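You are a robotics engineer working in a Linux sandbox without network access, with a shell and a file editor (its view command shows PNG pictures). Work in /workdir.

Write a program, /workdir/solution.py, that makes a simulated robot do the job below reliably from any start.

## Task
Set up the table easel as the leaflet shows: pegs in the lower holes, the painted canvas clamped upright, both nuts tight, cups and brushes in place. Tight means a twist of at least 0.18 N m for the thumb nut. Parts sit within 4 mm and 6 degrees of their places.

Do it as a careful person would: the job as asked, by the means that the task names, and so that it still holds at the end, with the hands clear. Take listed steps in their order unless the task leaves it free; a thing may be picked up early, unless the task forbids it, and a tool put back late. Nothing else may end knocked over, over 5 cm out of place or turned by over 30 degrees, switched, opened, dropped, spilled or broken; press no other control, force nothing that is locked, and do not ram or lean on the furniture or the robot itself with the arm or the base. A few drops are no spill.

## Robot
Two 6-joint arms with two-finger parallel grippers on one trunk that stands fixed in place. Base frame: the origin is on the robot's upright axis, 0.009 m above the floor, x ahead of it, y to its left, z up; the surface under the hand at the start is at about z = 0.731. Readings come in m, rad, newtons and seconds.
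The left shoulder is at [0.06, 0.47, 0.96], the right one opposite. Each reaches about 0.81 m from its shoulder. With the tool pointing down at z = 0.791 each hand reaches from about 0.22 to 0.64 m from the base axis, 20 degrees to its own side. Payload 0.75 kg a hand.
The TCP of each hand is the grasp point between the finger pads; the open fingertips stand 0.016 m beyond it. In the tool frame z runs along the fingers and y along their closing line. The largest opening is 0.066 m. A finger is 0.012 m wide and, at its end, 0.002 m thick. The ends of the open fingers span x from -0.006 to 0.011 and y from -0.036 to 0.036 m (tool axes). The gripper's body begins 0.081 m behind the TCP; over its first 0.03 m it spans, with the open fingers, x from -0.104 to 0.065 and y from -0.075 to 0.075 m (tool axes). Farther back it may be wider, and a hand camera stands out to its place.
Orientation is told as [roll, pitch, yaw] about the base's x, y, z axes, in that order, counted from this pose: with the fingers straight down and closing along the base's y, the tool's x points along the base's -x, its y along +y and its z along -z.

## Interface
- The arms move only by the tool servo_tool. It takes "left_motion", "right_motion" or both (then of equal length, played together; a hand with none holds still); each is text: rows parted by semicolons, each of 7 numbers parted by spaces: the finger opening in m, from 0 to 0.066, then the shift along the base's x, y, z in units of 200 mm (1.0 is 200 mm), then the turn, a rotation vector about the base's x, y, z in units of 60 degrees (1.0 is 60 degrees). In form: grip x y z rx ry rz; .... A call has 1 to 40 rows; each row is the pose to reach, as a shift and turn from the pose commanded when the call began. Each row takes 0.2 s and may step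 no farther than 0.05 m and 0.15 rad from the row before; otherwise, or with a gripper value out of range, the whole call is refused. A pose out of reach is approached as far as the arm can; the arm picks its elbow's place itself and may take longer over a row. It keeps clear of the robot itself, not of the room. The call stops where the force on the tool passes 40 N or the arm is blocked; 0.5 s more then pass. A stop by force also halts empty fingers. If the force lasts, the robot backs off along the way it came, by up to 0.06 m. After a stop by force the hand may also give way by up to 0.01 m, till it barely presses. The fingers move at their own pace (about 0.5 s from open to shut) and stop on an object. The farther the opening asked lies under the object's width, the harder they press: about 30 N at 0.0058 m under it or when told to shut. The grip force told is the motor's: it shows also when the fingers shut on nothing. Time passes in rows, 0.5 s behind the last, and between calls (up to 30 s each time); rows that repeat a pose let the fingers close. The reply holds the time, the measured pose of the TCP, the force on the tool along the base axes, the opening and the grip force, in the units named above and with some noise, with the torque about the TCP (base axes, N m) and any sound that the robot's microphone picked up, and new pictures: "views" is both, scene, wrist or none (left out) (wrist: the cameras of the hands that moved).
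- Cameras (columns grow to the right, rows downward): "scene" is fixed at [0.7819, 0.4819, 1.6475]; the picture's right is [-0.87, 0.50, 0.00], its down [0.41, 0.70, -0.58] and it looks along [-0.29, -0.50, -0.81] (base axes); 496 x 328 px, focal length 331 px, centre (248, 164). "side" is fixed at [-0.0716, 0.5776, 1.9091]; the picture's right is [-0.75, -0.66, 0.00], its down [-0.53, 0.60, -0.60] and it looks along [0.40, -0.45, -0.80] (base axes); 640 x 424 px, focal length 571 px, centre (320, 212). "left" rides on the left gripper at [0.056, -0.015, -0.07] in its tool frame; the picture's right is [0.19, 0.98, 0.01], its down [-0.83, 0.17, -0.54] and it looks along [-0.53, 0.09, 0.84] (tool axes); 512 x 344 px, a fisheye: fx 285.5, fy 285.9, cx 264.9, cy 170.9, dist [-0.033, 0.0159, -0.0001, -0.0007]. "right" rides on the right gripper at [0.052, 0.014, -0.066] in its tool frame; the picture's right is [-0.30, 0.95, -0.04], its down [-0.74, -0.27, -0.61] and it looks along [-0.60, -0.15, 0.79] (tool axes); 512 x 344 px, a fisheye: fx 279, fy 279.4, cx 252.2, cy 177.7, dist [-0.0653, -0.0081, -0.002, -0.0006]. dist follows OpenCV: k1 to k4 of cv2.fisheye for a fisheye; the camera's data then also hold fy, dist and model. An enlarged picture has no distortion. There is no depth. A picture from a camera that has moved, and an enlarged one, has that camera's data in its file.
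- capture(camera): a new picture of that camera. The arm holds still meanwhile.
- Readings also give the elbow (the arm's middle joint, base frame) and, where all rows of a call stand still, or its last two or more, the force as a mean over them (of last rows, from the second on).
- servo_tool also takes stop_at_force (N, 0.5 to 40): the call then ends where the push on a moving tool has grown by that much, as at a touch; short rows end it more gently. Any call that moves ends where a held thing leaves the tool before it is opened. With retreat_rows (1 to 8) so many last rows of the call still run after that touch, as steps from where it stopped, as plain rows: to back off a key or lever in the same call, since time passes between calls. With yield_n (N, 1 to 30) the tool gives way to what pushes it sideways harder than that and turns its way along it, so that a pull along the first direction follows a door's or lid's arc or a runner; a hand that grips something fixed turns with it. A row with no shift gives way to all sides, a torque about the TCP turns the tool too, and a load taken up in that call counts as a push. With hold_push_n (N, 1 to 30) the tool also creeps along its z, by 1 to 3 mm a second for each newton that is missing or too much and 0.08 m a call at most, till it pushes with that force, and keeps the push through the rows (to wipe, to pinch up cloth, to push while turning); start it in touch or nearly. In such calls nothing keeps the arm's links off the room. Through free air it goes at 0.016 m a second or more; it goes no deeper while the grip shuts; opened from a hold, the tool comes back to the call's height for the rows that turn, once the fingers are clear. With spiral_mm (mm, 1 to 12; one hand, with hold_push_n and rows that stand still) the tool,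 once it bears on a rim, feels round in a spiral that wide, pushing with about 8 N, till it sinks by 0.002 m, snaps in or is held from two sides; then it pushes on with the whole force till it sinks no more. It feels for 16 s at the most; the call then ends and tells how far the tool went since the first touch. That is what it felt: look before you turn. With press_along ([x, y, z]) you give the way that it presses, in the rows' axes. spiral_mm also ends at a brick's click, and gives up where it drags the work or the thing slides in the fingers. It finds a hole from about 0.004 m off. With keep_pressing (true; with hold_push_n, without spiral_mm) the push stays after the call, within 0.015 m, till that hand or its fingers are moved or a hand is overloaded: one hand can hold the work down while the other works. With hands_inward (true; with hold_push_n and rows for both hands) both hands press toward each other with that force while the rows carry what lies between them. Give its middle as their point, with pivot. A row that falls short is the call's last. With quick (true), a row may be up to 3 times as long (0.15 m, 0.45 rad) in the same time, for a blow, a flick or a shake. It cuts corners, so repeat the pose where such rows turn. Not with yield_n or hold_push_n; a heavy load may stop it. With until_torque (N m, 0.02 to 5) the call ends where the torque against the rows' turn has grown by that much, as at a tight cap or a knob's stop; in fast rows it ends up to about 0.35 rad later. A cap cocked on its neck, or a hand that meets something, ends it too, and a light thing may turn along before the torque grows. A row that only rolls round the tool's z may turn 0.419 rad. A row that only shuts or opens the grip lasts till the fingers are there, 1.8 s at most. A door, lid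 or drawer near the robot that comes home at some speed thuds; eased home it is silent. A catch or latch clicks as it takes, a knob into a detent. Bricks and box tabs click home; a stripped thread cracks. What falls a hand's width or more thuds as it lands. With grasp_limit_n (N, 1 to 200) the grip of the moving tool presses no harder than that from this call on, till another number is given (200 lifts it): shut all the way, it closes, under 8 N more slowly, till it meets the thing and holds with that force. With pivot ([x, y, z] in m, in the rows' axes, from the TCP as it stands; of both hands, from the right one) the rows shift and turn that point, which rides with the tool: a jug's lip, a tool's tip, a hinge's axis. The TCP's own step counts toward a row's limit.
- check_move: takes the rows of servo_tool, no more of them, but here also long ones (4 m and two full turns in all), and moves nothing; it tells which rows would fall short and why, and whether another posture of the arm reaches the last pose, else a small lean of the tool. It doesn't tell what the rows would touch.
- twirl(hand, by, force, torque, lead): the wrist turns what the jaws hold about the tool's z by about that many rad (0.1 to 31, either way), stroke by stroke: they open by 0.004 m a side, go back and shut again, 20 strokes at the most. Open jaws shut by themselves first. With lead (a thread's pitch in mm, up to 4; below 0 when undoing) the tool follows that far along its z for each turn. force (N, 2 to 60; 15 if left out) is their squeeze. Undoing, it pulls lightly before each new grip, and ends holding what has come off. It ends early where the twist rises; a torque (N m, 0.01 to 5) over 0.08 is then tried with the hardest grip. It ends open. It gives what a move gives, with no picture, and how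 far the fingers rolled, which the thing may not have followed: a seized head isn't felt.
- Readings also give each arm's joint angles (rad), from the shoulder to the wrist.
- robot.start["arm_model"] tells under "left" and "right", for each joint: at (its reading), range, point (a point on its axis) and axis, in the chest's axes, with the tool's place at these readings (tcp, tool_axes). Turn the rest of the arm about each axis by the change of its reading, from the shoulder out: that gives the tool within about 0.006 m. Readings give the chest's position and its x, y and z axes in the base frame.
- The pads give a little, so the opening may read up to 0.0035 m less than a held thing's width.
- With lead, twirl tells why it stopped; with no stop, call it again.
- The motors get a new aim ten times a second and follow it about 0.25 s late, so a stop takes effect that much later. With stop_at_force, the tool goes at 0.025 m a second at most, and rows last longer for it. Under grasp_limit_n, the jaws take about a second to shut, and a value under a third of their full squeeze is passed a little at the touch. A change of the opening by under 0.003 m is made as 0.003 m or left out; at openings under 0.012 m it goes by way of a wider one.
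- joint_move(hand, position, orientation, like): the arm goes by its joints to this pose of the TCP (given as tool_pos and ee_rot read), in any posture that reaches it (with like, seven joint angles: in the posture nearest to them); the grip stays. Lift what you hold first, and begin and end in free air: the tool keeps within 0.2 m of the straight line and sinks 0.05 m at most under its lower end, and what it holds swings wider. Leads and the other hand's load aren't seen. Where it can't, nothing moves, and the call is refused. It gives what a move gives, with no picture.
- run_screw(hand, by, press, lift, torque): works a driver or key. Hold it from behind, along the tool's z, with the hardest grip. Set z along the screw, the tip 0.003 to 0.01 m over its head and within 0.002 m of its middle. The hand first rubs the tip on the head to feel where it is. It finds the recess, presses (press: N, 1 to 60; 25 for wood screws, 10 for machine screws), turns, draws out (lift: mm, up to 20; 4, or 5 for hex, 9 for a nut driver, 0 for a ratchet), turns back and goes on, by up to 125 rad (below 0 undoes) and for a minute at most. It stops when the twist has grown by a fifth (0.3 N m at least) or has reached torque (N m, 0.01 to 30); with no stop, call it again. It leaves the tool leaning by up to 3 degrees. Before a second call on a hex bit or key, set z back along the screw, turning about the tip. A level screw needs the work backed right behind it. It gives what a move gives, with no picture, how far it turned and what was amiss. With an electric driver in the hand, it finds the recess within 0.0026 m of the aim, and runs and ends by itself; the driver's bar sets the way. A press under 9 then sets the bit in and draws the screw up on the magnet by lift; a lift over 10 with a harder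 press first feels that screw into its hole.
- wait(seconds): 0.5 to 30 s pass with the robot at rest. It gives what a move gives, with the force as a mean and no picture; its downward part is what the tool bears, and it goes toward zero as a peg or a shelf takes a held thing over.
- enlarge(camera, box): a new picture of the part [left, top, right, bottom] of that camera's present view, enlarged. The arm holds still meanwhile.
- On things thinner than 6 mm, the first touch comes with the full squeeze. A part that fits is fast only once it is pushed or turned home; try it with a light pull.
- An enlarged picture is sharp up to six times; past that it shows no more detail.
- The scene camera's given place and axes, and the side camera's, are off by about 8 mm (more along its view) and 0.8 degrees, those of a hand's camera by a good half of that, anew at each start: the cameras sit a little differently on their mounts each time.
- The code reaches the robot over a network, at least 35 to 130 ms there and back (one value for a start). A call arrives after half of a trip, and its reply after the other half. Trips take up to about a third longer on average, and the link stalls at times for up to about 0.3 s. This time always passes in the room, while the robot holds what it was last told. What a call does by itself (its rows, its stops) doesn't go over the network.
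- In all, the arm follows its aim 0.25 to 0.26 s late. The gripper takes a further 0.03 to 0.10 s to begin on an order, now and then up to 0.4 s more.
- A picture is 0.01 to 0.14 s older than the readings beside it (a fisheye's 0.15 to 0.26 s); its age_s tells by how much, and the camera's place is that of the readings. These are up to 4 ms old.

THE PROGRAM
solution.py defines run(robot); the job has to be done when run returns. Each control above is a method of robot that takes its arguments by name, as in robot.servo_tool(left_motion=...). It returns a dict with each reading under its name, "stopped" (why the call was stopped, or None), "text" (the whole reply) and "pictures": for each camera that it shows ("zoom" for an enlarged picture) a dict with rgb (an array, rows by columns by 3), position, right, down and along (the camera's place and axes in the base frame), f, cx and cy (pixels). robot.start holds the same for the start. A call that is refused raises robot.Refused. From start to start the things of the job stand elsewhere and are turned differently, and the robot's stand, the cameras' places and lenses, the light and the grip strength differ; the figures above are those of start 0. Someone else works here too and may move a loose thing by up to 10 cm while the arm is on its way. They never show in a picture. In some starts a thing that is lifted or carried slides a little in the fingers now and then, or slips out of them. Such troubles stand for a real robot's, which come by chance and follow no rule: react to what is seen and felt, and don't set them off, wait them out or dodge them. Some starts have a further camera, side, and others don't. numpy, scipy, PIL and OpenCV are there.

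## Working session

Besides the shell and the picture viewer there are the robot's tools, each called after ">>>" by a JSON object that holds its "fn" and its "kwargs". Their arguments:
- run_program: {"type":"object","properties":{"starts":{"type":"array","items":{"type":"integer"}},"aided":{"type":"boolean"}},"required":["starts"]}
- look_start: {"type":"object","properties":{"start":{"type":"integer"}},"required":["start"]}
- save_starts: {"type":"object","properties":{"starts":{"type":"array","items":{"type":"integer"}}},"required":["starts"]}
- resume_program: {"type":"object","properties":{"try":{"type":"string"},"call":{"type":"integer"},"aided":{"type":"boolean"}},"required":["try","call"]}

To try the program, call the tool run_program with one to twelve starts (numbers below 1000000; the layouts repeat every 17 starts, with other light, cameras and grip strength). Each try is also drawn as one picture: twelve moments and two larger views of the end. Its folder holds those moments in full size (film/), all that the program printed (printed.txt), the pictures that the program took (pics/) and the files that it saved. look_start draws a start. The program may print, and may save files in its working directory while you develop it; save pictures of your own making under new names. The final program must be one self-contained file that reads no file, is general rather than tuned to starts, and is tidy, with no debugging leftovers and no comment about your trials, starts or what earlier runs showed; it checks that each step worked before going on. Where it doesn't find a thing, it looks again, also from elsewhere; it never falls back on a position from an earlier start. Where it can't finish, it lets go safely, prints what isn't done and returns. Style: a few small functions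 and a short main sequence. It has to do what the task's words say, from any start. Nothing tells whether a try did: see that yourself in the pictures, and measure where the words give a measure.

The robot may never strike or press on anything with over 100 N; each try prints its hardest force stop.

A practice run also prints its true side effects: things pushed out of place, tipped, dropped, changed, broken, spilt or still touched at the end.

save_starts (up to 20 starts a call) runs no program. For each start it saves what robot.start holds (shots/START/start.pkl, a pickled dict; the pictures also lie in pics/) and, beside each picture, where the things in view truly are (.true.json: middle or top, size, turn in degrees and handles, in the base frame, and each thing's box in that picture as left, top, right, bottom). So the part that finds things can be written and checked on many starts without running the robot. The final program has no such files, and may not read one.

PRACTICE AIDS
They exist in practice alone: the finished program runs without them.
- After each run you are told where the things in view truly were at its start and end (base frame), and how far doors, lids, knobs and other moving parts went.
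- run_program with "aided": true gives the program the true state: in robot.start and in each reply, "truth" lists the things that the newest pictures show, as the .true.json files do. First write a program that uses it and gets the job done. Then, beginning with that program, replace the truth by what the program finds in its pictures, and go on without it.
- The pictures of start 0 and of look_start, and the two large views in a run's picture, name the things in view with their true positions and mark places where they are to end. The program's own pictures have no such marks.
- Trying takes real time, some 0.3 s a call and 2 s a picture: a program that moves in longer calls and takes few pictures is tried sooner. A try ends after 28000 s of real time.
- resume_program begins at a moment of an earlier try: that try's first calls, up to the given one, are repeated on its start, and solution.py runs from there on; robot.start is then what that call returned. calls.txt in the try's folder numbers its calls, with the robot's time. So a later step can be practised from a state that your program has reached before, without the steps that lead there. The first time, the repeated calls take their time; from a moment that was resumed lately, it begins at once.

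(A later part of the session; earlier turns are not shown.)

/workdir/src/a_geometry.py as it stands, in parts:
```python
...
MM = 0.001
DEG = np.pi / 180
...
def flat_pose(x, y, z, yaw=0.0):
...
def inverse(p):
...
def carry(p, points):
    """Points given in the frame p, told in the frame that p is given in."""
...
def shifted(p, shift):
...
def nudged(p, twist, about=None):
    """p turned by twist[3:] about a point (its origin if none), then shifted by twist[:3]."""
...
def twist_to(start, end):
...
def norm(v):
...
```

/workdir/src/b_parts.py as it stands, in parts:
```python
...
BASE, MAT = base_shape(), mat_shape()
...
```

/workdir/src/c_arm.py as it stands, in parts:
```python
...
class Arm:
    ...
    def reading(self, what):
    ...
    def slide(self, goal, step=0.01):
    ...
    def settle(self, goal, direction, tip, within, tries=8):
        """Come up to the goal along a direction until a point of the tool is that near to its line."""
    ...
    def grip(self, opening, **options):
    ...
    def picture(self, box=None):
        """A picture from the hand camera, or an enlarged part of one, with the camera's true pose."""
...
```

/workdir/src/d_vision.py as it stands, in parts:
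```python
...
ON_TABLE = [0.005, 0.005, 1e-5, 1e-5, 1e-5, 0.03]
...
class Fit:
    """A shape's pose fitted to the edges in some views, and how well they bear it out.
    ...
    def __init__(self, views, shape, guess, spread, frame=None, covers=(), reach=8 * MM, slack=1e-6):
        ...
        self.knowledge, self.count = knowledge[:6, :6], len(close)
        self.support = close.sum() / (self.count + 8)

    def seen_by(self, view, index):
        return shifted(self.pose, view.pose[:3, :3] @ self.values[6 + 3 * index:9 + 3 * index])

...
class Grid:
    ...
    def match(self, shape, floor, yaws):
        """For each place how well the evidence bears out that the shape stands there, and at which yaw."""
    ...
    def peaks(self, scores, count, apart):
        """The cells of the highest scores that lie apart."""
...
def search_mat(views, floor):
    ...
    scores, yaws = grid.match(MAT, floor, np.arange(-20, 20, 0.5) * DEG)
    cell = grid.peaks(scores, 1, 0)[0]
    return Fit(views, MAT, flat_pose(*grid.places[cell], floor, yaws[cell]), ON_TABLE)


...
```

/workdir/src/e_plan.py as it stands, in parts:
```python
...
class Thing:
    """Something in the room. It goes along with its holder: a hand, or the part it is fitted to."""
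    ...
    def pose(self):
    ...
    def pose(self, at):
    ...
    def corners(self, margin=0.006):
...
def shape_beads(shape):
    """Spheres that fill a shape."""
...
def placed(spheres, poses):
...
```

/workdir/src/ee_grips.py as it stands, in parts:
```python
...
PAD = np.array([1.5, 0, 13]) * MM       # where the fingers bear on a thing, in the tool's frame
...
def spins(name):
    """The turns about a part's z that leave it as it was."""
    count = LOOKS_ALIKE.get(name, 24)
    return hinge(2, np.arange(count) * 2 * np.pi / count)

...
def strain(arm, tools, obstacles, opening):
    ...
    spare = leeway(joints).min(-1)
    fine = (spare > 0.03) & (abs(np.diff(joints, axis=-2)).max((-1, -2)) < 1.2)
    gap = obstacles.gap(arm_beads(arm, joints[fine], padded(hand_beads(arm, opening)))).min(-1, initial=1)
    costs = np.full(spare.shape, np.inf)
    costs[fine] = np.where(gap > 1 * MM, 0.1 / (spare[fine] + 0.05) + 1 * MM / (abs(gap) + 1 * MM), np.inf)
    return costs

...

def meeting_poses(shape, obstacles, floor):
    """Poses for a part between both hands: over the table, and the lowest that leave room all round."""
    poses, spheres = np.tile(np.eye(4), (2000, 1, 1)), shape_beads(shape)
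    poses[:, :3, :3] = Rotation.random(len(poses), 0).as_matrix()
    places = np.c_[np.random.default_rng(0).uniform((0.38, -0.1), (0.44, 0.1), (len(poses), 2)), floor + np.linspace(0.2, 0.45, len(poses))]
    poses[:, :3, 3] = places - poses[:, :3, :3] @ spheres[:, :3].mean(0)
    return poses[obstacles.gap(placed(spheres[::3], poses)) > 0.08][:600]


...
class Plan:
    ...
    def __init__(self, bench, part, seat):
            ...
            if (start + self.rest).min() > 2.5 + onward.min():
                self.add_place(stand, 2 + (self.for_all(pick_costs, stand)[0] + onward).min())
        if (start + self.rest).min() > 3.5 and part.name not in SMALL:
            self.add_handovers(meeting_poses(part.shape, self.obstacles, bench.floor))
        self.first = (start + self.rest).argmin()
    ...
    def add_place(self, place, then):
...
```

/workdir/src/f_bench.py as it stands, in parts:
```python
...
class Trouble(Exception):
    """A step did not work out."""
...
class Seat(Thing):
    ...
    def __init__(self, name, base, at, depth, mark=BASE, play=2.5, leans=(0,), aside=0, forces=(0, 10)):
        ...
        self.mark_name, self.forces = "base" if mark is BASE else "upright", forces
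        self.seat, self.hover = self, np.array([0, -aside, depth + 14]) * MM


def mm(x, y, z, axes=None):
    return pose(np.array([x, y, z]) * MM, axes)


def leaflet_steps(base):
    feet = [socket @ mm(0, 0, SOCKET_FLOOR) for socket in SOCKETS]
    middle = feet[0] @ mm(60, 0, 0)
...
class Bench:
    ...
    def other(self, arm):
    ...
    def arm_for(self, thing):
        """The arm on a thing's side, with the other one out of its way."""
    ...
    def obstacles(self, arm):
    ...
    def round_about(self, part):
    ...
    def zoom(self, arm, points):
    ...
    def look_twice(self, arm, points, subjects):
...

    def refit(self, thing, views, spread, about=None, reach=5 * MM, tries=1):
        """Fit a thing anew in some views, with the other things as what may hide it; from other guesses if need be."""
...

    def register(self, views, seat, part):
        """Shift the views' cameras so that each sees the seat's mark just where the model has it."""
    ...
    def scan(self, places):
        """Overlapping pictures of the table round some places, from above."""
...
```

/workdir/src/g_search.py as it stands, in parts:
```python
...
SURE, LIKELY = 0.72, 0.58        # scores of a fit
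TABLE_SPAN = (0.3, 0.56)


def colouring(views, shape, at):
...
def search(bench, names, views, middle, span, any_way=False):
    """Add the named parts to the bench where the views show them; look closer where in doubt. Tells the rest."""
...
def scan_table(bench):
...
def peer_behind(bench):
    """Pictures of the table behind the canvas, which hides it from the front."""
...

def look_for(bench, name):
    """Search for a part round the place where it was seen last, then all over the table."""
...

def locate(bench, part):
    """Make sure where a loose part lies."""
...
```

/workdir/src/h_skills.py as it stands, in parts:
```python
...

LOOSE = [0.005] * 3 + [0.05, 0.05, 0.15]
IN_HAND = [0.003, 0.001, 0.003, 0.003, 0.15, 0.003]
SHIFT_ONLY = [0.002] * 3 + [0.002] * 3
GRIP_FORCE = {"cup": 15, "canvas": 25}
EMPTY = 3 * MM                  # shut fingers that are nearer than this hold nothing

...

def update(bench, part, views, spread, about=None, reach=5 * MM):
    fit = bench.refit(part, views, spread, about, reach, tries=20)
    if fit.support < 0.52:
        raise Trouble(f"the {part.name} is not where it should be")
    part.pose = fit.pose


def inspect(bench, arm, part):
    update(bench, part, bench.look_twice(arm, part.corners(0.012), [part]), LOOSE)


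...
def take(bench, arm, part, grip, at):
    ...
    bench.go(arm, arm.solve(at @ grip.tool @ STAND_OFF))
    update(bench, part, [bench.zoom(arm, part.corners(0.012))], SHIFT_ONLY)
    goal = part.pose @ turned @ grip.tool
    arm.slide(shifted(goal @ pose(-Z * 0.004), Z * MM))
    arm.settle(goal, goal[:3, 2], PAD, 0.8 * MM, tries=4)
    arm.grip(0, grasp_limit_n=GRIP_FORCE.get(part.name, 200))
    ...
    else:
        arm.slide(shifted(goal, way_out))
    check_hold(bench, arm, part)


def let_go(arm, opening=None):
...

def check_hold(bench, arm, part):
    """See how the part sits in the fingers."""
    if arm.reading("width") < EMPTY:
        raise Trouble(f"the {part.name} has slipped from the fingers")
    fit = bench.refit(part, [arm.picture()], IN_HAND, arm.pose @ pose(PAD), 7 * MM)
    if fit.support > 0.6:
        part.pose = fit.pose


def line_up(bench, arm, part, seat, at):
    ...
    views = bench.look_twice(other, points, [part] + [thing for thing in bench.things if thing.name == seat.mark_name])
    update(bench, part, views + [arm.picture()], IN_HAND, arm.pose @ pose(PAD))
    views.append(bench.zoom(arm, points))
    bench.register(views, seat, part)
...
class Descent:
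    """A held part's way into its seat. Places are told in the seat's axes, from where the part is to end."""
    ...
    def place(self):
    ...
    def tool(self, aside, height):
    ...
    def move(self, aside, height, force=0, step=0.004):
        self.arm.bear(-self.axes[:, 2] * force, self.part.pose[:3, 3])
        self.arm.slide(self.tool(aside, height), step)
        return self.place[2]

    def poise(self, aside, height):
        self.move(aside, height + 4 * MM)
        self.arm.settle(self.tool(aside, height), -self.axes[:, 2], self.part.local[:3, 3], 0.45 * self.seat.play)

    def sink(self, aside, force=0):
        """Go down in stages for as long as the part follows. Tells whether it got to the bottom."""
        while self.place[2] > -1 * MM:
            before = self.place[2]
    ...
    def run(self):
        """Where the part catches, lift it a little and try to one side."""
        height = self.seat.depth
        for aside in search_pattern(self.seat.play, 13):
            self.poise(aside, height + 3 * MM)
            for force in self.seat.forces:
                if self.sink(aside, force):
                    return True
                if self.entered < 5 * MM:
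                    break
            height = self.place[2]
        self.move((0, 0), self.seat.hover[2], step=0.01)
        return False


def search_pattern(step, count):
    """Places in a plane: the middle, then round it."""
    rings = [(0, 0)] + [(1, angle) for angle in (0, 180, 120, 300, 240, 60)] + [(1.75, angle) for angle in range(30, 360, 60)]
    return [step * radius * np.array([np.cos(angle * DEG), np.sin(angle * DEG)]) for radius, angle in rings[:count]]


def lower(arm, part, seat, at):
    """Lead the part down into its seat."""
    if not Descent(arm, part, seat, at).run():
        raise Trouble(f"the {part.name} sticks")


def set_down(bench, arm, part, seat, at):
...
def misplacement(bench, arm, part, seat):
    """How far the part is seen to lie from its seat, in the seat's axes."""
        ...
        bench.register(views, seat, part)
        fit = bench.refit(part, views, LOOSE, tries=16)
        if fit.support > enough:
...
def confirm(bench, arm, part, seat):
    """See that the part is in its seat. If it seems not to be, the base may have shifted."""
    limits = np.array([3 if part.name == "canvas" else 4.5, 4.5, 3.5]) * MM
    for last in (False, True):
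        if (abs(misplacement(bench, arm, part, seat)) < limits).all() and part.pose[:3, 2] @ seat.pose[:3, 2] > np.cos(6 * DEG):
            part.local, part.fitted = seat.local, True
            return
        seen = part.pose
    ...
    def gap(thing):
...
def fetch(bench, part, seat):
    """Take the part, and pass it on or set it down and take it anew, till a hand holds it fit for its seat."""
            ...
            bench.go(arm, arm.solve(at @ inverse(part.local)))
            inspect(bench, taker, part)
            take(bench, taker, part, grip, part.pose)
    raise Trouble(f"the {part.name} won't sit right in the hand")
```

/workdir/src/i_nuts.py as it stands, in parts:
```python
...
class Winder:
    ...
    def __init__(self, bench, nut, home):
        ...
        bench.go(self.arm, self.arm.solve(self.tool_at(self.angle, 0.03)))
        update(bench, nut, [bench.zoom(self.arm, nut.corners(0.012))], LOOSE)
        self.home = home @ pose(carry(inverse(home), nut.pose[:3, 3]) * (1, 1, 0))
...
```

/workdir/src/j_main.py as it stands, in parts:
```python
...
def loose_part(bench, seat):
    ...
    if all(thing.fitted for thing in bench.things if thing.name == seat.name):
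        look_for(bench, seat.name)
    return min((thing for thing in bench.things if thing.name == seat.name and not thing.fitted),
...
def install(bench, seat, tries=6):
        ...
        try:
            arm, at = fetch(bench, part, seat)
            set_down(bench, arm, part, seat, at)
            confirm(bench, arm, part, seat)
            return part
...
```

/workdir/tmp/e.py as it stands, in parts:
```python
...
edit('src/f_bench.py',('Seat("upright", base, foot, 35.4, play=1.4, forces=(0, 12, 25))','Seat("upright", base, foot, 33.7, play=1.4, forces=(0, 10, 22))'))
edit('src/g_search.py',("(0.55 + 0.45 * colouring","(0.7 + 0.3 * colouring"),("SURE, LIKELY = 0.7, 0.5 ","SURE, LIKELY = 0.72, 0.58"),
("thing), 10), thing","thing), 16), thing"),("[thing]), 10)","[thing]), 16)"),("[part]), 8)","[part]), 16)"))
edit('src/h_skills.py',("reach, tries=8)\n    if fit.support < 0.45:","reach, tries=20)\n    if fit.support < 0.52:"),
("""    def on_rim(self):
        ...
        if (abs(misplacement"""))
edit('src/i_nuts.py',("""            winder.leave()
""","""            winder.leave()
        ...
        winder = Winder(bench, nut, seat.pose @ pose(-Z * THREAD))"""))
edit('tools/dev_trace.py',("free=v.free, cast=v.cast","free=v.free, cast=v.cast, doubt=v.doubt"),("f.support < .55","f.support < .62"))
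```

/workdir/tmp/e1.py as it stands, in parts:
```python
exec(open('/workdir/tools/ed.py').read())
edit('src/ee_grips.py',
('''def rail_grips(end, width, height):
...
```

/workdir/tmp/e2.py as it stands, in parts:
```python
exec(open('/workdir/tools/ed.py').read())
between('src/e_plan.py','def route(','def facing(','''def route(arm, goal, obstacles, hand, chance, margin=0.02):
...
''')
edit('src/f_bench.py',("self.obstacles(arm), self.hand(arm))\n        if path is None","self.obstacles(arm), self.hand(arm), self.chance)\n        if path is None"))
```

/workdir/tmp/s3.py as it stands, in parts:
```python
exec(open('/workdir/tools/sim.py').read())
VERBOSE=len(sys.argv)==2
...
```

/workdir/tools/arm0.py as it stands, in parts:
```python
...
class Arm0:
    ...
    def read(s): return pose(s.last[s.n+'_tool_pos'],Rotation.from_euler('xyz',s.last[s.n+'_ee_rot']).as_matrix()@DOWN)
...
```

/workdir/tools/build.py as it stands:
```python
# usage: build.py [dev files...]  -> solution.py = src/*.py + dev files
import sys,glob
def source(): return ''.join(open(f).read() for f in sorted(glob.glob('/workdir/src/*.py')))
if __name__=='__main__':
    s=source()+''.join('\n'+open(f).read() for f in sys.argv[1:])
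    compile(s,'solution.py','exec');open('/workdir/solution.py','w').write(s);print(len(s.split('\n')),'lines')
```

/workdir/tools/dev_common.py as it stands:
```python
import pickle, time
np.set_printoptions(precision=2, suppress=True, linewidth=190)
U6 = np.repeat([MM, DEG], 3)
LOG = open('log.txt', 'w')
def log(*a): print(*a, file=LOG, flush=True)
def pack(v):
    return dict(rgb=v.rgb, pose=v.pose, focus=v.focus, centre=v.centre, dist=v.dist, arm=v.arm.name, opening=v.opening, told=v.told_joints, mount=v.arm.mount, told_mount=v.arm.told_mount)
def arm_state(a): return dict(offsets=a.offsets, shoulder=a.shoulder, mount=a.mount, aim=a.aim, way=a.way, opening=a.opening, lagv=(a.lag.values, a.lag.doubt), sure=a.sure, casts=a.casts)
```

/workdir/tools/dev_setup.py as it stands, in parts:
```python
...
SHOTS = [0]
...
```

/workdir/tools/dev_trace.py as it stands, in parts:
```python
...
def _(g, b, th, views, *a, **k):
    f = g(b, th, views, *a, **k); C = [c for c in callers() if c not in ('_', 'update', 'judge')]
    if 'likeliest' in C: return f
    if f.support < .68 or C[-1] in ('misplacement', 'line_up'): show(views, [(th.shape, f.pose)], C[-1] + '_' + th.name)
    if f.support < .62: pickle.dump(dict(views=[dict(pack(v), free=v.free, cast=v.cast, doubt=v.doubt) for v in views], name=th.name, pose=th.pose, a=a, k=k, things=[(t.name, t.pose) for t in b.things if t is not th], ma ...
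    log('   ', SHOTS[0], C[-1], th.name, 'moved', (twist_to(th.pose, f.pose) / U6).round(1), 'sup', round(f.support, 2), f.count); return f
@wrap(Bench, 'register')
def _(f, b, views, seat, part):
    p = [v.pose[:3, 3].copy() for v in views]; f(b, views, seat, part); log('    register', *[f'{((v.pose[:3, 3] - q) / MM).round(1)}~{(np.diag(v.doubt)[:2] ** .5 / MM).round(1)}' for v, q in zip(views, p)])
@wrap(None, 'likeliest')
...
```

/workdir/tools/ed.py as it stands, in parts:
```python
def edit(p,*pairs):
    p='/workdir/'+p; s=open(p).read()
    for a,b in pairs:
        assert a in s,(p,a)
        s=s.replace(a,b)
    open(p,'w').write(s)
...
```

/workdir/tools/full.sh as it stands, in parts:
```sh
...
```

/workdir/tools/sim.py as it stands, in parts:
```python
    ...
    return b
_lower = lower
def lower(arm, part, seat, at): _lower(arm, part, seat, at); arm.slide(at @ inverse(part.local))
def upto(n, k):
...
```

```bash
cd /workdir && cat > tmp/e3.py <<'EOF'
exec(open('/workdir/tools/ed.py').read())
edit('src/d_vision.py',
('''        self.support = close.sum() / (self.count + 8)
''','''        self.support = close.sum() / (self.count + 8)
        shares = np.concatenate([match[3] for match in matches])
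        self.merit = close @ shares / (shares.sum() + 2)        # like support, but short edges count as much as long ones
'''),
('''    cell = grid.peaks(scores, 1, 0)[0]
    return Fit(views, MAT, flat_pose(*grid.places[cell], floor, yaws[cell]), ON_TABLE)
''','''    fits = [Fit(views, MAT, flat_pose(*grid.places[cell], floor, yaws[cell]), ON_TABLE) for cell in grid.peaks(scores, 6, 0.015)]
    return max(fits, key=lambda fit: fit.merit)
'''))
between('src/f_bench.py','    def refit(','    def register(','''    def refit(self, thing, views, spread, about=None, reach=5 * MM, tries=1, slides=()):
        """Fit a thing anew in some views, with the other things as what may hide it.

        Further guesses come from the slides (poses in its own frame) and, while the fit is poor, from chance."""
        covers = [(other.shape, other.pose) for other in self.things
                  if other is not thing and norm(other.pose[:3, 3] - thing.pose[:3, 3]) < 0.3] + [(MAT, shifted(self.mat.pose, -Z * 2 * MM))]
        about = thing.pose if about is None else about
        fit_from = functools.partial(Fit, views, thing.shape, spread=spread, frame=about, covers=covers, reach=reach, slack=1)

        def worth(fit):
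            return fit.merit - 0.01 * norm(twist_to(np.eye(4), inverse(about) @ fit.pose @ inverse(thing.pose) @ about) / spread)

        best = max((fit_from(thing.pose @ slide) for slide in [np.eye(4), *slides]), key=worth)
        for attempt in range(1, tries):
            if best.support > 0.76:
                break
            start, share = (thing.pose, 1) if attempt % 2 else (best.pose, 0.5)
            step = self.chance.normal(size=6) * spread * 1.5 * (self.chance.uniform(size=6) < share)
            guess = about @ nudged(np.eye(4), step) @ inverse(about) @ start
            best = max(best, fit_from(fit_from(guess, reach=2 * reach).pose), key=worth)
        return best

''')
edit('src/ee_grips.py',
('LOOKS_ALIKE.get(name, 24)','LOOKS_ALIKE.get(name, 36)'),
('fine = (spare > 0.03) &','fine = (spare > 0.005) &'),
('''    costs[fine] = np.where(gap > 1 * MM, 0.1 / (spare[fine] + 0.05) + 1 * MM / (abs(gap) + 1 * MM), np.inf)
''','''    costs[fine] = 0.08 / (spare[fine] + 0.025) + np.interp(gap / MM, (-1, 1, 3, 12), (3.5, 0.6, 0.25, 0.05), left=np.inf)
'''),
('''def meeting_poses(shape, obstacles, floor):
    """Poses for a part between both hands: over the table, and the lowest that leave room all round."""
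    poses, spheres = np.tile(np.eye(4), (2000, 1, 1)), shape_beads(shape)
    poses[:, :3, :3] = Rotation.random(len(poses), 0).as_matrix()
    places = np.c_[np.random.default_rng(0).uniform((0.38, -0.1), (0.44, 0.1), (len(poses), 2)), floor + np.linspace(0.2, 0.45, len(poses))]
    poses[:, :3, 3] = places - poses[:, :3, :3] @ spheres[:, :3].mean(0)
    return poses[obstacles.gap(placed(spheres[::3], poses)) > 0.08][:600]
''','''def meeting_poses(bench, part):
    """Poses for a part between both hands: over the table, with room all round."""
    poses, spheres = np.tile(np.eye(4), (6000, 1, 1)), shape_beads(part.shape)
    poses[:, :3, :3] = Rotation.random(len(poses), bench.chance).as_matrix()
    places = bench.chance.uniform((0.35, -0.1, 0.2), (0.42, 0.1, 0.42), (len(poses), 3)) + Z * bench.floor
    poses[:, :3, 3] = places - poses[:, :3, :3] @ spheres[:, :3].mean(0)
    return poses[bench.round_about(part).gap(placed(spheres[::3], poses)) > 0.06][:1000]
'''),
("meeting_poses(part.shape, self.obstacles, bench.floor)","meeting_poses(bench, part)"),
("self.add_place(stand, 2 + (self","self.add_place(stand, stand.risk + (self"),
)
edit('src/f_bench.py',
('''        self.seat, self.hover = self, np.array([0, -aside, depth + 14]) * MM
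''','''        self.seat, self.hover = self, np.array([0, -aside, depth + 14]) * MM
        self.risk = 4 if name == "peg" and not depth else 2     # of setting a part down here on its way

    def bears(self, part):
        """Whether the part lies in this seat."""
        limits = np.array([3 if part.name == "canvas" else 4.5, 4.5, 3.5]) * MM
        there = inverse(self.pose) @ part.pose
        return (abs(there[:3, 3]) < limits).all() and there[2, 2] > np.cos(6 * DEG)
'''))
edit('src/h_skills.py',
('''EMPTY = 3 * MM ''','''SLIDES = [mm(*step) for size in (6, -6, 13, -13) for step in ((0, 0, size), (size, 0, 0))]
PROBES = {"upright": 2, "canvas": 2, "peg": 4}      # tries at a seat before looking anew: these parts may swivel in the fingers
EMPTY = 3 * MM '''),
('''def update(bench, part, views, spread, about=None, reach=5 * MM):
    fit = bench.refit(part, views, spread, about, reach, tries=20)
    if fit.support < 0.52:
        raise Trouble(f"the {part.name} is not where it should be")
    part.pose = fit.pose


def inspect(bench, arm, part):
    update(bench, part, bench.look_twice(arm, part.corners(0.012), [part]), LOOSE)
''','''def update(bench, part, views, spread, **options):
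    fit = bench.refit(part, views, spread, **options)
    if fit.support < 0.5:
        raise Trouble(f"the {part.name} is not where it should be")
    part.pose = fit.pose


def update_hold(bench, part, views):
    """See how a part sits in the fingers, in which it may have slid."""
    arm = part.holder
    check_hold(arm, part)
    update(bench, part, views + [arm.picture()], IN_HAND, about=arm.pose @ pose(PAD), tries=24, slides=SLIDES)
'''),
('''    update(bench, part, [bench.zoom(arm, part.corners(0.012))], SHIFT_ONLY)
    goal = part.pose @ turned @ grip.tool
''','''    update(bench, part, [bench.zoom(arm, part.corners(0.012))], SHIFT_ONLY)
    shift = carry(inverse(at @ grip.tool) @ part.pose @ turned @ grip.tool, PAD) - PAD
    goal = at @ grip.tool @ pose(np.clip(shift / MM, (-1.5, -3, -1), (1.5, 3, 1)) * MM)
'''),
("        arm.slide(shifted(goal, way_out))\n    check_hold(bench, arm, part)","        arm.slide(shifted(goal, way_out))\n    check_hold(arm, part)"),
('''def check_hold(bench, arm, part):
    """See how the part sits in the fingers."""
    if arm.reading("width") < EMPTY:
        raise Trouble(f"the {part.name} has slipped from the fingers")
    fit = bench.refit(part, [arm.picture()], IN_HAND, arm.pose @ pose(PAD), 7 * MM)
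    if fit.support > 0.6:
        part.pose = fit.pose
''','''def check_hold(arm, part):
    if arm.reading("width") < EMPTY:
        raise Trouble(f"the {part.name} has slipped from the fingers")
'''),
("    update(bench, part, views + [arm.picture()], IN_HAND, arm.pose @ pose(PAD))\n","    update_hold(bench, part, views)\n"),
('''        self.arm.slide(self.tool(aside, height), step)
        return self.place[2]

    def poise(self, aside, height):
        self.move(aside, height + 4 * MM)
        self.arm.settle(self.tool(aside, height), -self.axes[:, 2], self.part.local[:3, 3], 0.45 * self.seat.play)
''','''        self.arm.slide(self.tool(aside, height), step)
        check_hold(self.arm, self.part)
        return self.place[2]

    def poise(self, aside, height):
        """Tells whether the part got there unhindered."""
        self.move(aside, height + 4 * MM)
        self.arm.settle(self.tool(aside, height), -self.axes[:, 2], self.part.local[:3, 3], 0.45 * self.seat.play)
        return self.place[2] < height + 3 * MM
'''),
('''        """Where the part catches, lift it a little and try to one side."""
        height = self.seat.depth
        for aside in search_pattern(self.seat.play, 13):
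            self.poise(aside, height + 3 * MM)
            for force in self.seat.forces:
                if self.sink(aside, force):
                    return True
                if self.entered < 5 * MM:
                    break
            height = self.place[2]
        self.move((0, 0), self.seat.hover[2], step=0.01)
        return False


def search_pattern(step, count):
    """Places in a plane: the middle, then round it."""
    rings = [(0, 0)] + [(1, angle) for angle in (0, 180, 120, 300, 240, 60)] + [(1.75, angle) for angle in range(30, 360, 60)]
    return [step * radius * np.array([np.cos(angle * DEG), np.sin(angle * DEG)]) for radius, angle in rings[:count]]


def lower(arm, part, seat, at):
    """Lead the part down into its seat."""
    if not Descent(arm, part, seat, at).run():
        raise Trouble(f"the {part.name} sticks")
''','''        """Where the part catches, lift it a little and try to one side."""
        height = self.seat.depth
        for aside in search_pattern(self.seat.play, PROBES.get(self.part.name, 7), 137 * self.part.failures):
            if not self.poise(aside, height + 3 * MM) and self.seat.depth:
                break
            for force in self.seat.forces:
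                if self.sink(aside, force):
                    return
                if self.entered < 5 * MM:
                    break
            height = self.place[2] if self.entered > 5 * MM else self.seat.depth
        self.move(self.place[:2], self.seat.depth + 5 * MM, step=0.01)
        self.move(self.seat.hover[:2], self.seat.hover[2])
        raise Trouble(f"the {self.part.name} sticks")


def search_pattern(step, count, start=0):
    """Places in a plane: the middle, then round it."""
    angles = (start + np.array([0, 120, 240, 180, 300, 60][:count - 1])) * DEG
    return np.vstack([(0, 0), step * np.c_[np.cos(angles), np.sin(angles)]])
'''),
('''        check_hold(bench, arm, part)
    lower(arm, part, seat, at)
''','''    Descent(arm, part, seat, at).run()
'''),
("fit = bench.refit(part, views, LOOSE, tries=16)","fit = bench.refit(part, views, LOOSE, tries=16, slides=SLIDES)"),
('''    limits = np.array([3 if part.name == "canvas" else 4.5, 4.5, 3.5]) * MM
    for last in (False, True):
        if (abs(misplacement(bench, arm, part, seat)) < limits).all() and part.pose[:3, 2] @ seat.pose[:3, 2] > np.cos(6 * DEG):
''','''    for last in (False, True):
        misplacement(bench, arm, part, seat)
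        if seat.bears(part):
'''),
("            inspect(bench, taker, part)\n","            update_hold(bench, part, bench.look_twice(taker, part.corners(0.012), [part]))\n"),
)
edit('src/i_nuts.py',("nut.corners(0.012))], LOOSE)","nut.corners(0.012))], LOOSE, tries=20)"))
EOF
python tmp/e3.py; sed -n '/STEP 9/,/STEP 10/p' runs/044_start15/log.txt | grep -v "stroke" | sed 's/\[[0-9]* t[0-9]* cpu[0-9]*\]//; s/  */ /g' | cut -c1-130 | sed -n 8,42p
```

```text
 plan nut 3.94 right pad [ 0. 0. 10.] z [ 0.31 0. -0.95] y [-0. -1. -0.] ('stand', [0.0, -0.056, 0.02])
 33 take nut moved [ 0.4 0.2 0.2 -0. 0. -0. ] sup 0.88 56
 33 check_hold nut moved [ 0.4 -1.2 -1.2 -2.1 -0.4 0. ] sup 0.72 42
 plan nut 3.18 right pad [ 1. 0. 11.] z [ 0.35 -0. -0.94] y [ 0. -1. 0.] ('stand', [-0.078, -0.056, 0.02])
 33 check_hold nut moved [-0.2 -0.1 -0.5 -0.1 0.1 0. ] sup 0.7 42
 sink [0. 0.] 0 [0.2 0.3 2.8] -> [-0.3 0.7 -1. ] [ 0.1 0.2 -0. ] F [1. 0. 4.] w 25.5 25.2 
 33 locate nut moved [ 0.9 0.6 0.5 -0.1 0.2 -0.1] sup 0.91 156
 plan nut 0.77 left pad [ 0. 0. 10.] z [ 0.5 0. -0.87] y [0. 1. 0.] seat
 33 take nut moved [-0. 0.3 0.1 0. 0. -0. ] sup 0.87 83
 33 check_hold nut moved [ 0.3 0.1 0.2 0. 0.4 -0. ] sup 0.83 57
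 plan nut 0.24 left pad [-0. -0. 10.] z [ 0.51 0. -0.86] y [-0. 1. 0.] seat
 33 find_base base moved [-0.2 -0.7 0. -0. -0. -0.1] sup 0.87 307
 34 line_up nut moved [-0.8 0.6 0.1 0. 0. 0. ] sup 0.72 155
 register [-1. 0.2 0.4]~[1.2 1.9] [-1. -0.7 -0.7]~[0.6 0.8] [-0.4 0. -0.5]~[0.8 1. ]
 35 line_up nut moved [-0.2 0.4 0. -0. 0. 0. ] sup 0.79 146
 sink [0. 0.] 0 [ 0.1 -0.2 5.8] -> [-0.3 0.2 4.4] [ 0.4 -0.5 -0. ] F [3. 2. 4.] w 25.4 25.3 
 sink [1.4 0. ] 0 [1.6 0. 6.1] -> [1.5 0.2 4.4] [ 0.3 -0.4 0.2] F [4. 3. 3.] w 25.4 25.3 
 sink [-1.4 0. ] 0 [-1.2 0.1 6.3] -> [-0.9 0.2 4.4] [ 0.3 -0.6 0.2] F [5. 2. 4.] w 25.4 25.4 
 sink [-0.7 1.2] 0 [-0.2 1.1 7.1] -> [-0.6 0.8 4.5] [ 0.6 -0.6 -0.1] F [5. 3. 3.] w 25.4 25.3 
 sink [ 0.7 -1.2] 0 [ 0.9 -1.4 7.3] -> [ 0.7 -0.6 4.4] [ 0.4 -0.6 -0. ] F [4. 3. 4.] w 25.4 24.8 
 sink [-0.7 -1.2] 0 [-1. -1.1 6.8] -> [-0.4 -0.4 4.4] [ 0.3 -0.4 0.4] F [5. 2. 2.] w 25.4 25.4 
 sink [0.7 1.2] 0 [0.5 1.4 7.3] -> [0.6 1.5 4.3] [ 0.2 -0.5 0.2] F [4. 3. 3.] w 25.4 24.8 
 sink [2.1 1.2] 0 [2.4 1.1 7.1] -> [2.3 1.3 4.3] [ 0.3 -0.1 0.1] F [4. 3. 3.] w 25.4 24.8 
 sink [0. 2.4] 0 [0.3 2.3 6.7] -> [0.7 2.3 4.5] [ 0.1 -0.4 0.1] F [5. 4. 3.] w 25.4 25.0 
 sink [-2.1 1.2] 0 [-2. 1.3 7.3] -> [-1.8 0.5 4.3] [ 0.1 -0.6 0.2] F [4. 3. 3.] w 25.4 25.6 
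 sink [-2.1 -1.2] 0 [-2. -0.6 6.3] -> [-2.2 -0.9 4.5] [ 0.3 -0.4 0.4] F [4. 3. 3.] w 25.4 25.2 
 sink [-0. -2.4] 0 [ 0.2 -2.1 7.4] -> [ 0. -2.2 4.4] [ 0.3 -0.5 0.2] F [5. 3. 3.] w 25.4 25.1 
 sink [ 2.1 -1.2] 0 [ 2.5 -0.8 7.4] -> [ 2.2 -0.9 4.6] [ 0.4 -0.5 0.2] F [5. 3. 3.] w 25.4 24.5 
 TROUBLE ('the nut sticks',) ['_run_code', '<module>', 'run', 'install', 'set_down', 'lower']
 plan nut 0.24 left pad [ 1. 0. 10.] z [ 0.51 -0. -0.86] y [0. 1. 0.] seat
 35 find_base base moved [ 0.3 0.9 -0. -0. -0. -0. ] sup 0.85 410
 36 line_up nut moved [ 0.4 -0.8 0.1 -0.1 -0.1 0. ] sup 0.79 138
 register [-0.6 0.7 0.7]~[0.7 0.9] [-0.1 -0.5 -0.8]~[0.6 0.9] [0.7 0.2 0.4]~[0.7 0.9]
 37 line_up nut moved [-0.8 0.4 1. -0. -0. 0. ] sup 0.64 136
 sink [0. 0.] 0 [0.5 0.1 6.2] -> [ 1. -0.2 5.3] [ 0.3 -0.8 0.1] F [3. 1. 2.] w 25.4 24.8 
```

```bash
cd /workdir && sed -n '/STEP 9/,/STEP 10/p' runs/044_start15/log.txt | grep "sink" | sed 's/\[[0-9]* t[0-9]* cpu[0-9]*\]//; s/  */ /g' | cut -c1-130 | tail -4; for r in 044_start13 043_start2; do sed -n '/STEP 10/,/STEP 11/p' runs/$r/log.txt | grep "sink\|register\|line_up" | sed 's/\[[0-9]* t[0-9]* cpu[0-9]*\]//; s/  */ /g' | cut -c1-130 | tail -8 | head -7; done; K=0.6 python tools/stack.py 1420 runs/044_start15/v03[57]*
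```

```text
 sink [ 2.1 -1.2] 0 [ 2.5 -0.8 7.4] -> [ 2.2 -0.9 4.6] [ 0.4 -0.5 0.2] F [5. 3. 3.] w 25.4 24.5 
 sink [0. 0.] 0 [0.5 0.1 6.2] -> [ 1. -0.2 5.3] [ 0.3 -0.8 0.1] F [3. 1. 2.] w 25.4 24.8 
 sink [1.4 0. ] 0 [ 1.2 -0. 8.2] -> [1.7 0.1 5.1] [ 0.3 -0.6 0. ] F [4. 4. 3.] w 25.4 25.0 
 sink [-1.4 0. ] 0 [-1.6 0.3 8.2] -> [-0.1 0.9 0.1] [ 0.2 -1.1 0.1] F [ 0. -1. 9.] w 25.4 25.2 
 register [0. 0. 0.]~[1.9 1.9] [-0.2 -0.6 0.1]~[0.8 0.9] [ 0.2 -0.3 -0.1]~[0.9 1. ]
 40 line_up nut moved [ 0.1 -0.6 0.2 0. 0. -0. ] sup 0.78 140
 sink [0. 0.] 0 [-0.2 -0.1 5.5] -> [-0.3 -1. 4.7] [ 0.5 0.6 -0.1] F [-2. 2. 2.] w 25.4 32.8 
 sink [1.4 0. ] 0 [1.5 0.1 7.4] -> [2. 0.5 4.9] [ 0.6 0.6 -0.1] F [-4. 4. 3.] w 25.4 33.6 
 sink [-1.4 0. ] 0 [-1.7 0.2 7.1] -> [-1.4 0.4 4.9] [0.2 0.4 0. ] F [-3. 4. 4.] w 25.4 32.6 
 sink [-0.7 1.2] 0 [-0.6 1.5 7.2] -> [ 0.3 1.7 -0.4] [ 0.4 0.4 -0.1] F [-2. 2. 3.] w 25.4 33.3 
 register [0. 0. 0.]~[1.9 1.9] [0. 0. 0.]~[1.9 1.9]
 register [0. 0. 0.]~[1.9 1.9] [0. 0. 0.]~[1.9 1.9] [0. 0. 0.]~[1.9 1.9]
 52 line_up nut moved [-0.1 0. 0.1 0. 0. -0. ] sup 0.87 175
 sink [0. 0.] 0 [ 0.6 -0.1 5.8] -> [ 0.4 -0.3 4.9] [ 0.4 0.5 -0.2] F [-2. 4. 3.] w 26.1 26.9 
 sink [1.4 0. ] 0 [0.9 0.3 7. ] -> [ 1.8 -0.4 5.1] [0.3 0.2 0. ] F [-3. 5. 3.] w 26.1 27.1 
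 sink [-1.4 0. ] 0 [-1.6 -0. 7.2] -> [-0.9 -0.5 5. ] [ 0.4 0.5 -0.2] F [-3. 4. 2.] w 26.1 27.0 
 sink [-0.7 1.2] 0 [-0.2 1. 7.7] -> [-2.3 2.3 0.3] [-0. 0.9 -0.1] F [-0. 1. 7.] w 26.1 26.8 
 register [0. 0. 0.]~[1.9 1.9] [0. 0. 0.]~[1.9 1.9]
```

View /workdir/tmp/m.png

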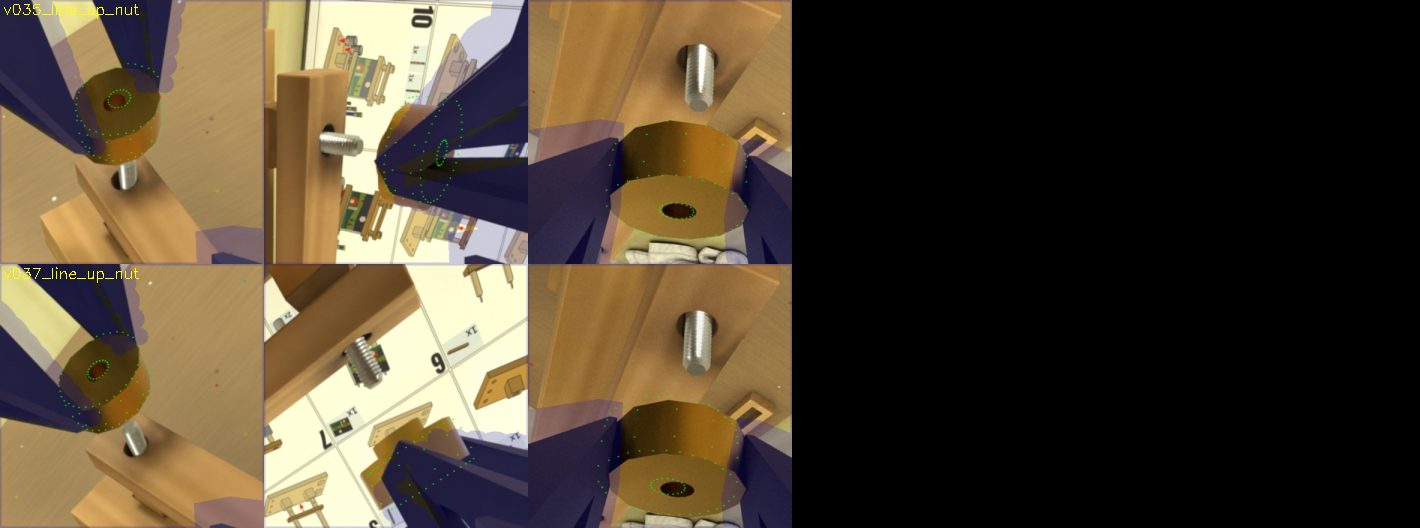

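```bash
cd /workdir && cat > tmp/e4.py <<'EOF'
exec(open('/workdir/tools/ed.py').read())
between('src/g_search.py','def look_for(','def locate(','''def found_at_seat(bench, seat):
    """A part that has slipped from the fingers over its seat may have fallen in, or stuck on the way."""
    part = Thing(seat.name, seat.shape, seat.pose)
    points = np.vstack([part.corners(0.012), part.corners(0.012) + seat.pose[:3, 2] * seat.depth])
    slides = [pose(Z * height) for height in np.arange(0.006, seat.depth + 0.01, 0.006)]
    fit = bench.refit(part, bench.look_twice(bench.arm_for(part), points, []), LOOSE, tries=16, slides=slides)
    if fit.support > LIKELY:
        part.holder, part.seat, part.pose = bench.base, seat, fit.pose
        bench.things.append(part)
    return fit.support > LIKELY


def found_in(bench, name, views, middle, span):
    return any(not search(bench, [name], views, middle, span, any_way) for any_way in (False, True))


def look_for(bench, seat):
    """Search for a seat's part round the place where it was seen last, then all over the table."""
    middle = bench.last_seen.pop(seat.name, None)
    if middle is not None:
        if norm(middle[:2] - seat.pose[:2, 3]) < 0.08 and found_at_seat(bench, seat):
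            return
        if found_in(bench, seat.name, bench.scan(middle[:2] + search_pattern(0.08, 7)), middle, 0.24):
            return
    if not found_in(bench, seat.name, scan_table(bench) + peer_behind(bench), bench.mat.pose[:3, 3], TABLE_SPAN):
        raise Trouble(f"the {seat.name} is not to be found")


''')
edit('src/g_search.py',("TABLE_SPAN = (0.3, 0.56)\n","TABLE_SPAN = (0.3, 0.56)\nLOOSE = [0.005] * 3 + [0.05, 0.05, 0.15]\n"))
edit('src/h_skills.py',("LOOSE = [0.005] * 3 + [0.05, 0.05, 0.15]\n",""))
edit('src/j_main.py',("look_for(bench, seat.name)","look_for(bench, seat)"),("tries=6","tries=10"),
('''            arm, at = fetch(bench, part, seat)
            set_down(bench, arm, part, seat, at)
''','''            if part.holder is bench.base and seat.bears(part):
                arm = bench.arm_for(part)
            else:
                arm, at = fetch(bench, part, seat)
                set_down(bench, arm, part, seat, at)
'''))
edit('tools/dev_trace.py',
("if c not in ('_', 'update', 'judge')]","if c not in ('_', 'update', 'judge')]"),
("C[-1] in ('misplacement', 'line_up')","C[-1] in ('misplacement', 'line_up', 'update_hold')"),
("    if f.support < .62: pickle.dump(dict(views","    if f.support < .62 or C[-1] in ('misplacement', 'update_hold'): pickle.dump(dict(tag=C[-1], result=f.pose, views"),
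("'sup', round(f.support, 2), f.count)","'sup', round(f.support, 2), f.count, round(f.merit, 2))"),
("    p = [v.pose[:3, 3].copy() for v in views];","""    if seat.name in ('nut', 'peg') and len(views) == 3: pickle.dump(dict(views=[dict(pack(v), free=v.free, cast=v.cast, doubt=v.doubt) for v in views], name=part.name, pose=part.pose, seat=seat.local, things=[(t.name, t.pose) for t in b.things if t is not part], mat=b.mat.pose), open(f'reg{SHOTS[0]:03d}.pkl', 'wb'))
    p = [v.pose[:3, 3].copy() for v in views];"""))
edit('tools/sim.py',("_lower = lower\ndef lower(arm, part, seat, at): _lower(arm, part, seat, at); arm.slide(at @ inverse(part.local))","_lower = Descent.run\ndef lower(d): _lower(d); d.arm.slide(d.at @ inverse(d.part.local))\nDescent.run = lower"))
EOF
python tmp/e4.py; (timeout 560 python tmp/s3.py 0 6 10 12 5 11 > tmp/s3a.txt 2>&1 & timeout 560 python tmp/s3.py 14 15 16 1 13 4 > tmp/s3b.txt 2>&1; wait); cat tmp/s3a.txt tmp/s3b.txt
```

```text
0 1.6 1.3 1.6 1.0 0.9 4.0+ 3.6 1.7 9.7 1.0(l105/42) 0.8(r105/42) 1.2 3.4++ 0.6 0.8 0.9 44 s 378
6 1.5 1.3 1.5 1.9 inf+++ 1.4 0.7 3.0 2.3 0.7(r165/0) 0.8(l135/12) 0.6 0.6 4.9+ 4.5+ 0.8 54 s 400
10 1.0 1.1 1.5 1.1 0.9 4.0+ 5.2 1.0 1.3 5.6++(l105/24) 2.6(r120/30) 2.3 3.6++ 0.6 0.7 0.7 57 s 406
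12 1.2 2.1 4.1+ 2.1 4.6++ 3.9+ 0.7 0.9 4.3 1.5(r165/0) 1.7(r165/0) 0.7 0.7 4.7+ 1.4 0.8 83 s 407
5 1.1 0.9 1.5 1.5 4.2++ 3.9+ 0.5 1.8 9.0 0.7(r120/36) 0.6(r165/0) 1.3 3.4++ 0.6 0.6 0.6 70 s 401
11 1.5 0.9 1.5 1.0 0.9 7.3+ 0.6 1.3 1.3 0.8(l90/30) 0.6(r165/0) 1.2 3.5++ 0.6 0.6 0.7 38 s 379
14 1.0 1.5 1.7 1.9 3.5 3.9+ 0.5 1.0 1.2 0.5(r165/0) 0.5(r165/0) 0.5 0.5 1.7 0.9 0.7 44 s 367
15 1.1 1.3 1.9 0.9 0.9 4.0+ 7.1+ 3.8+ 1.5 1.1(l90/24) 0.8(r90/30) 1.0 4.3++ 0.8 0.8 0.8 76 s 407
16 1.0 1.0 4.1+ inf+ 0.9 3.9+ 4.6+ 3.8+ 7.5 0.8(l90/30) 0.7(r105/18) 1.0 3.4++ 0.6 0.6 0.7 89 s 427
1 4.0 1.0 1.7 1.0 1.0 3.9+ 0.8 4.3+ 4.5+ 0.8(r105/42) 0.6(r150/6) 1.1 3.8++ 0.6 0.7 0.7 62 s 398
13 0.9 1.5 1.2 0.9 0.9 4.0+ 4.4+ 0.9 1.2 5.0++(l120/12) 5.1++(r90/42) 3.3++ 3.3++ 0.7 0.7 0.7 66 s 441
4 1.0 1.6 1.5 0.9 1.0 1.4 4.7+ 0.8 1.3 4.1++(l165/0) 4.2++(l90/36) 3.2++ 3.3++ 0.6 0.8 0.8 57 s 444
```

```bash
cd /workdir && tools/full.sh
```

```text
2183 lines
```

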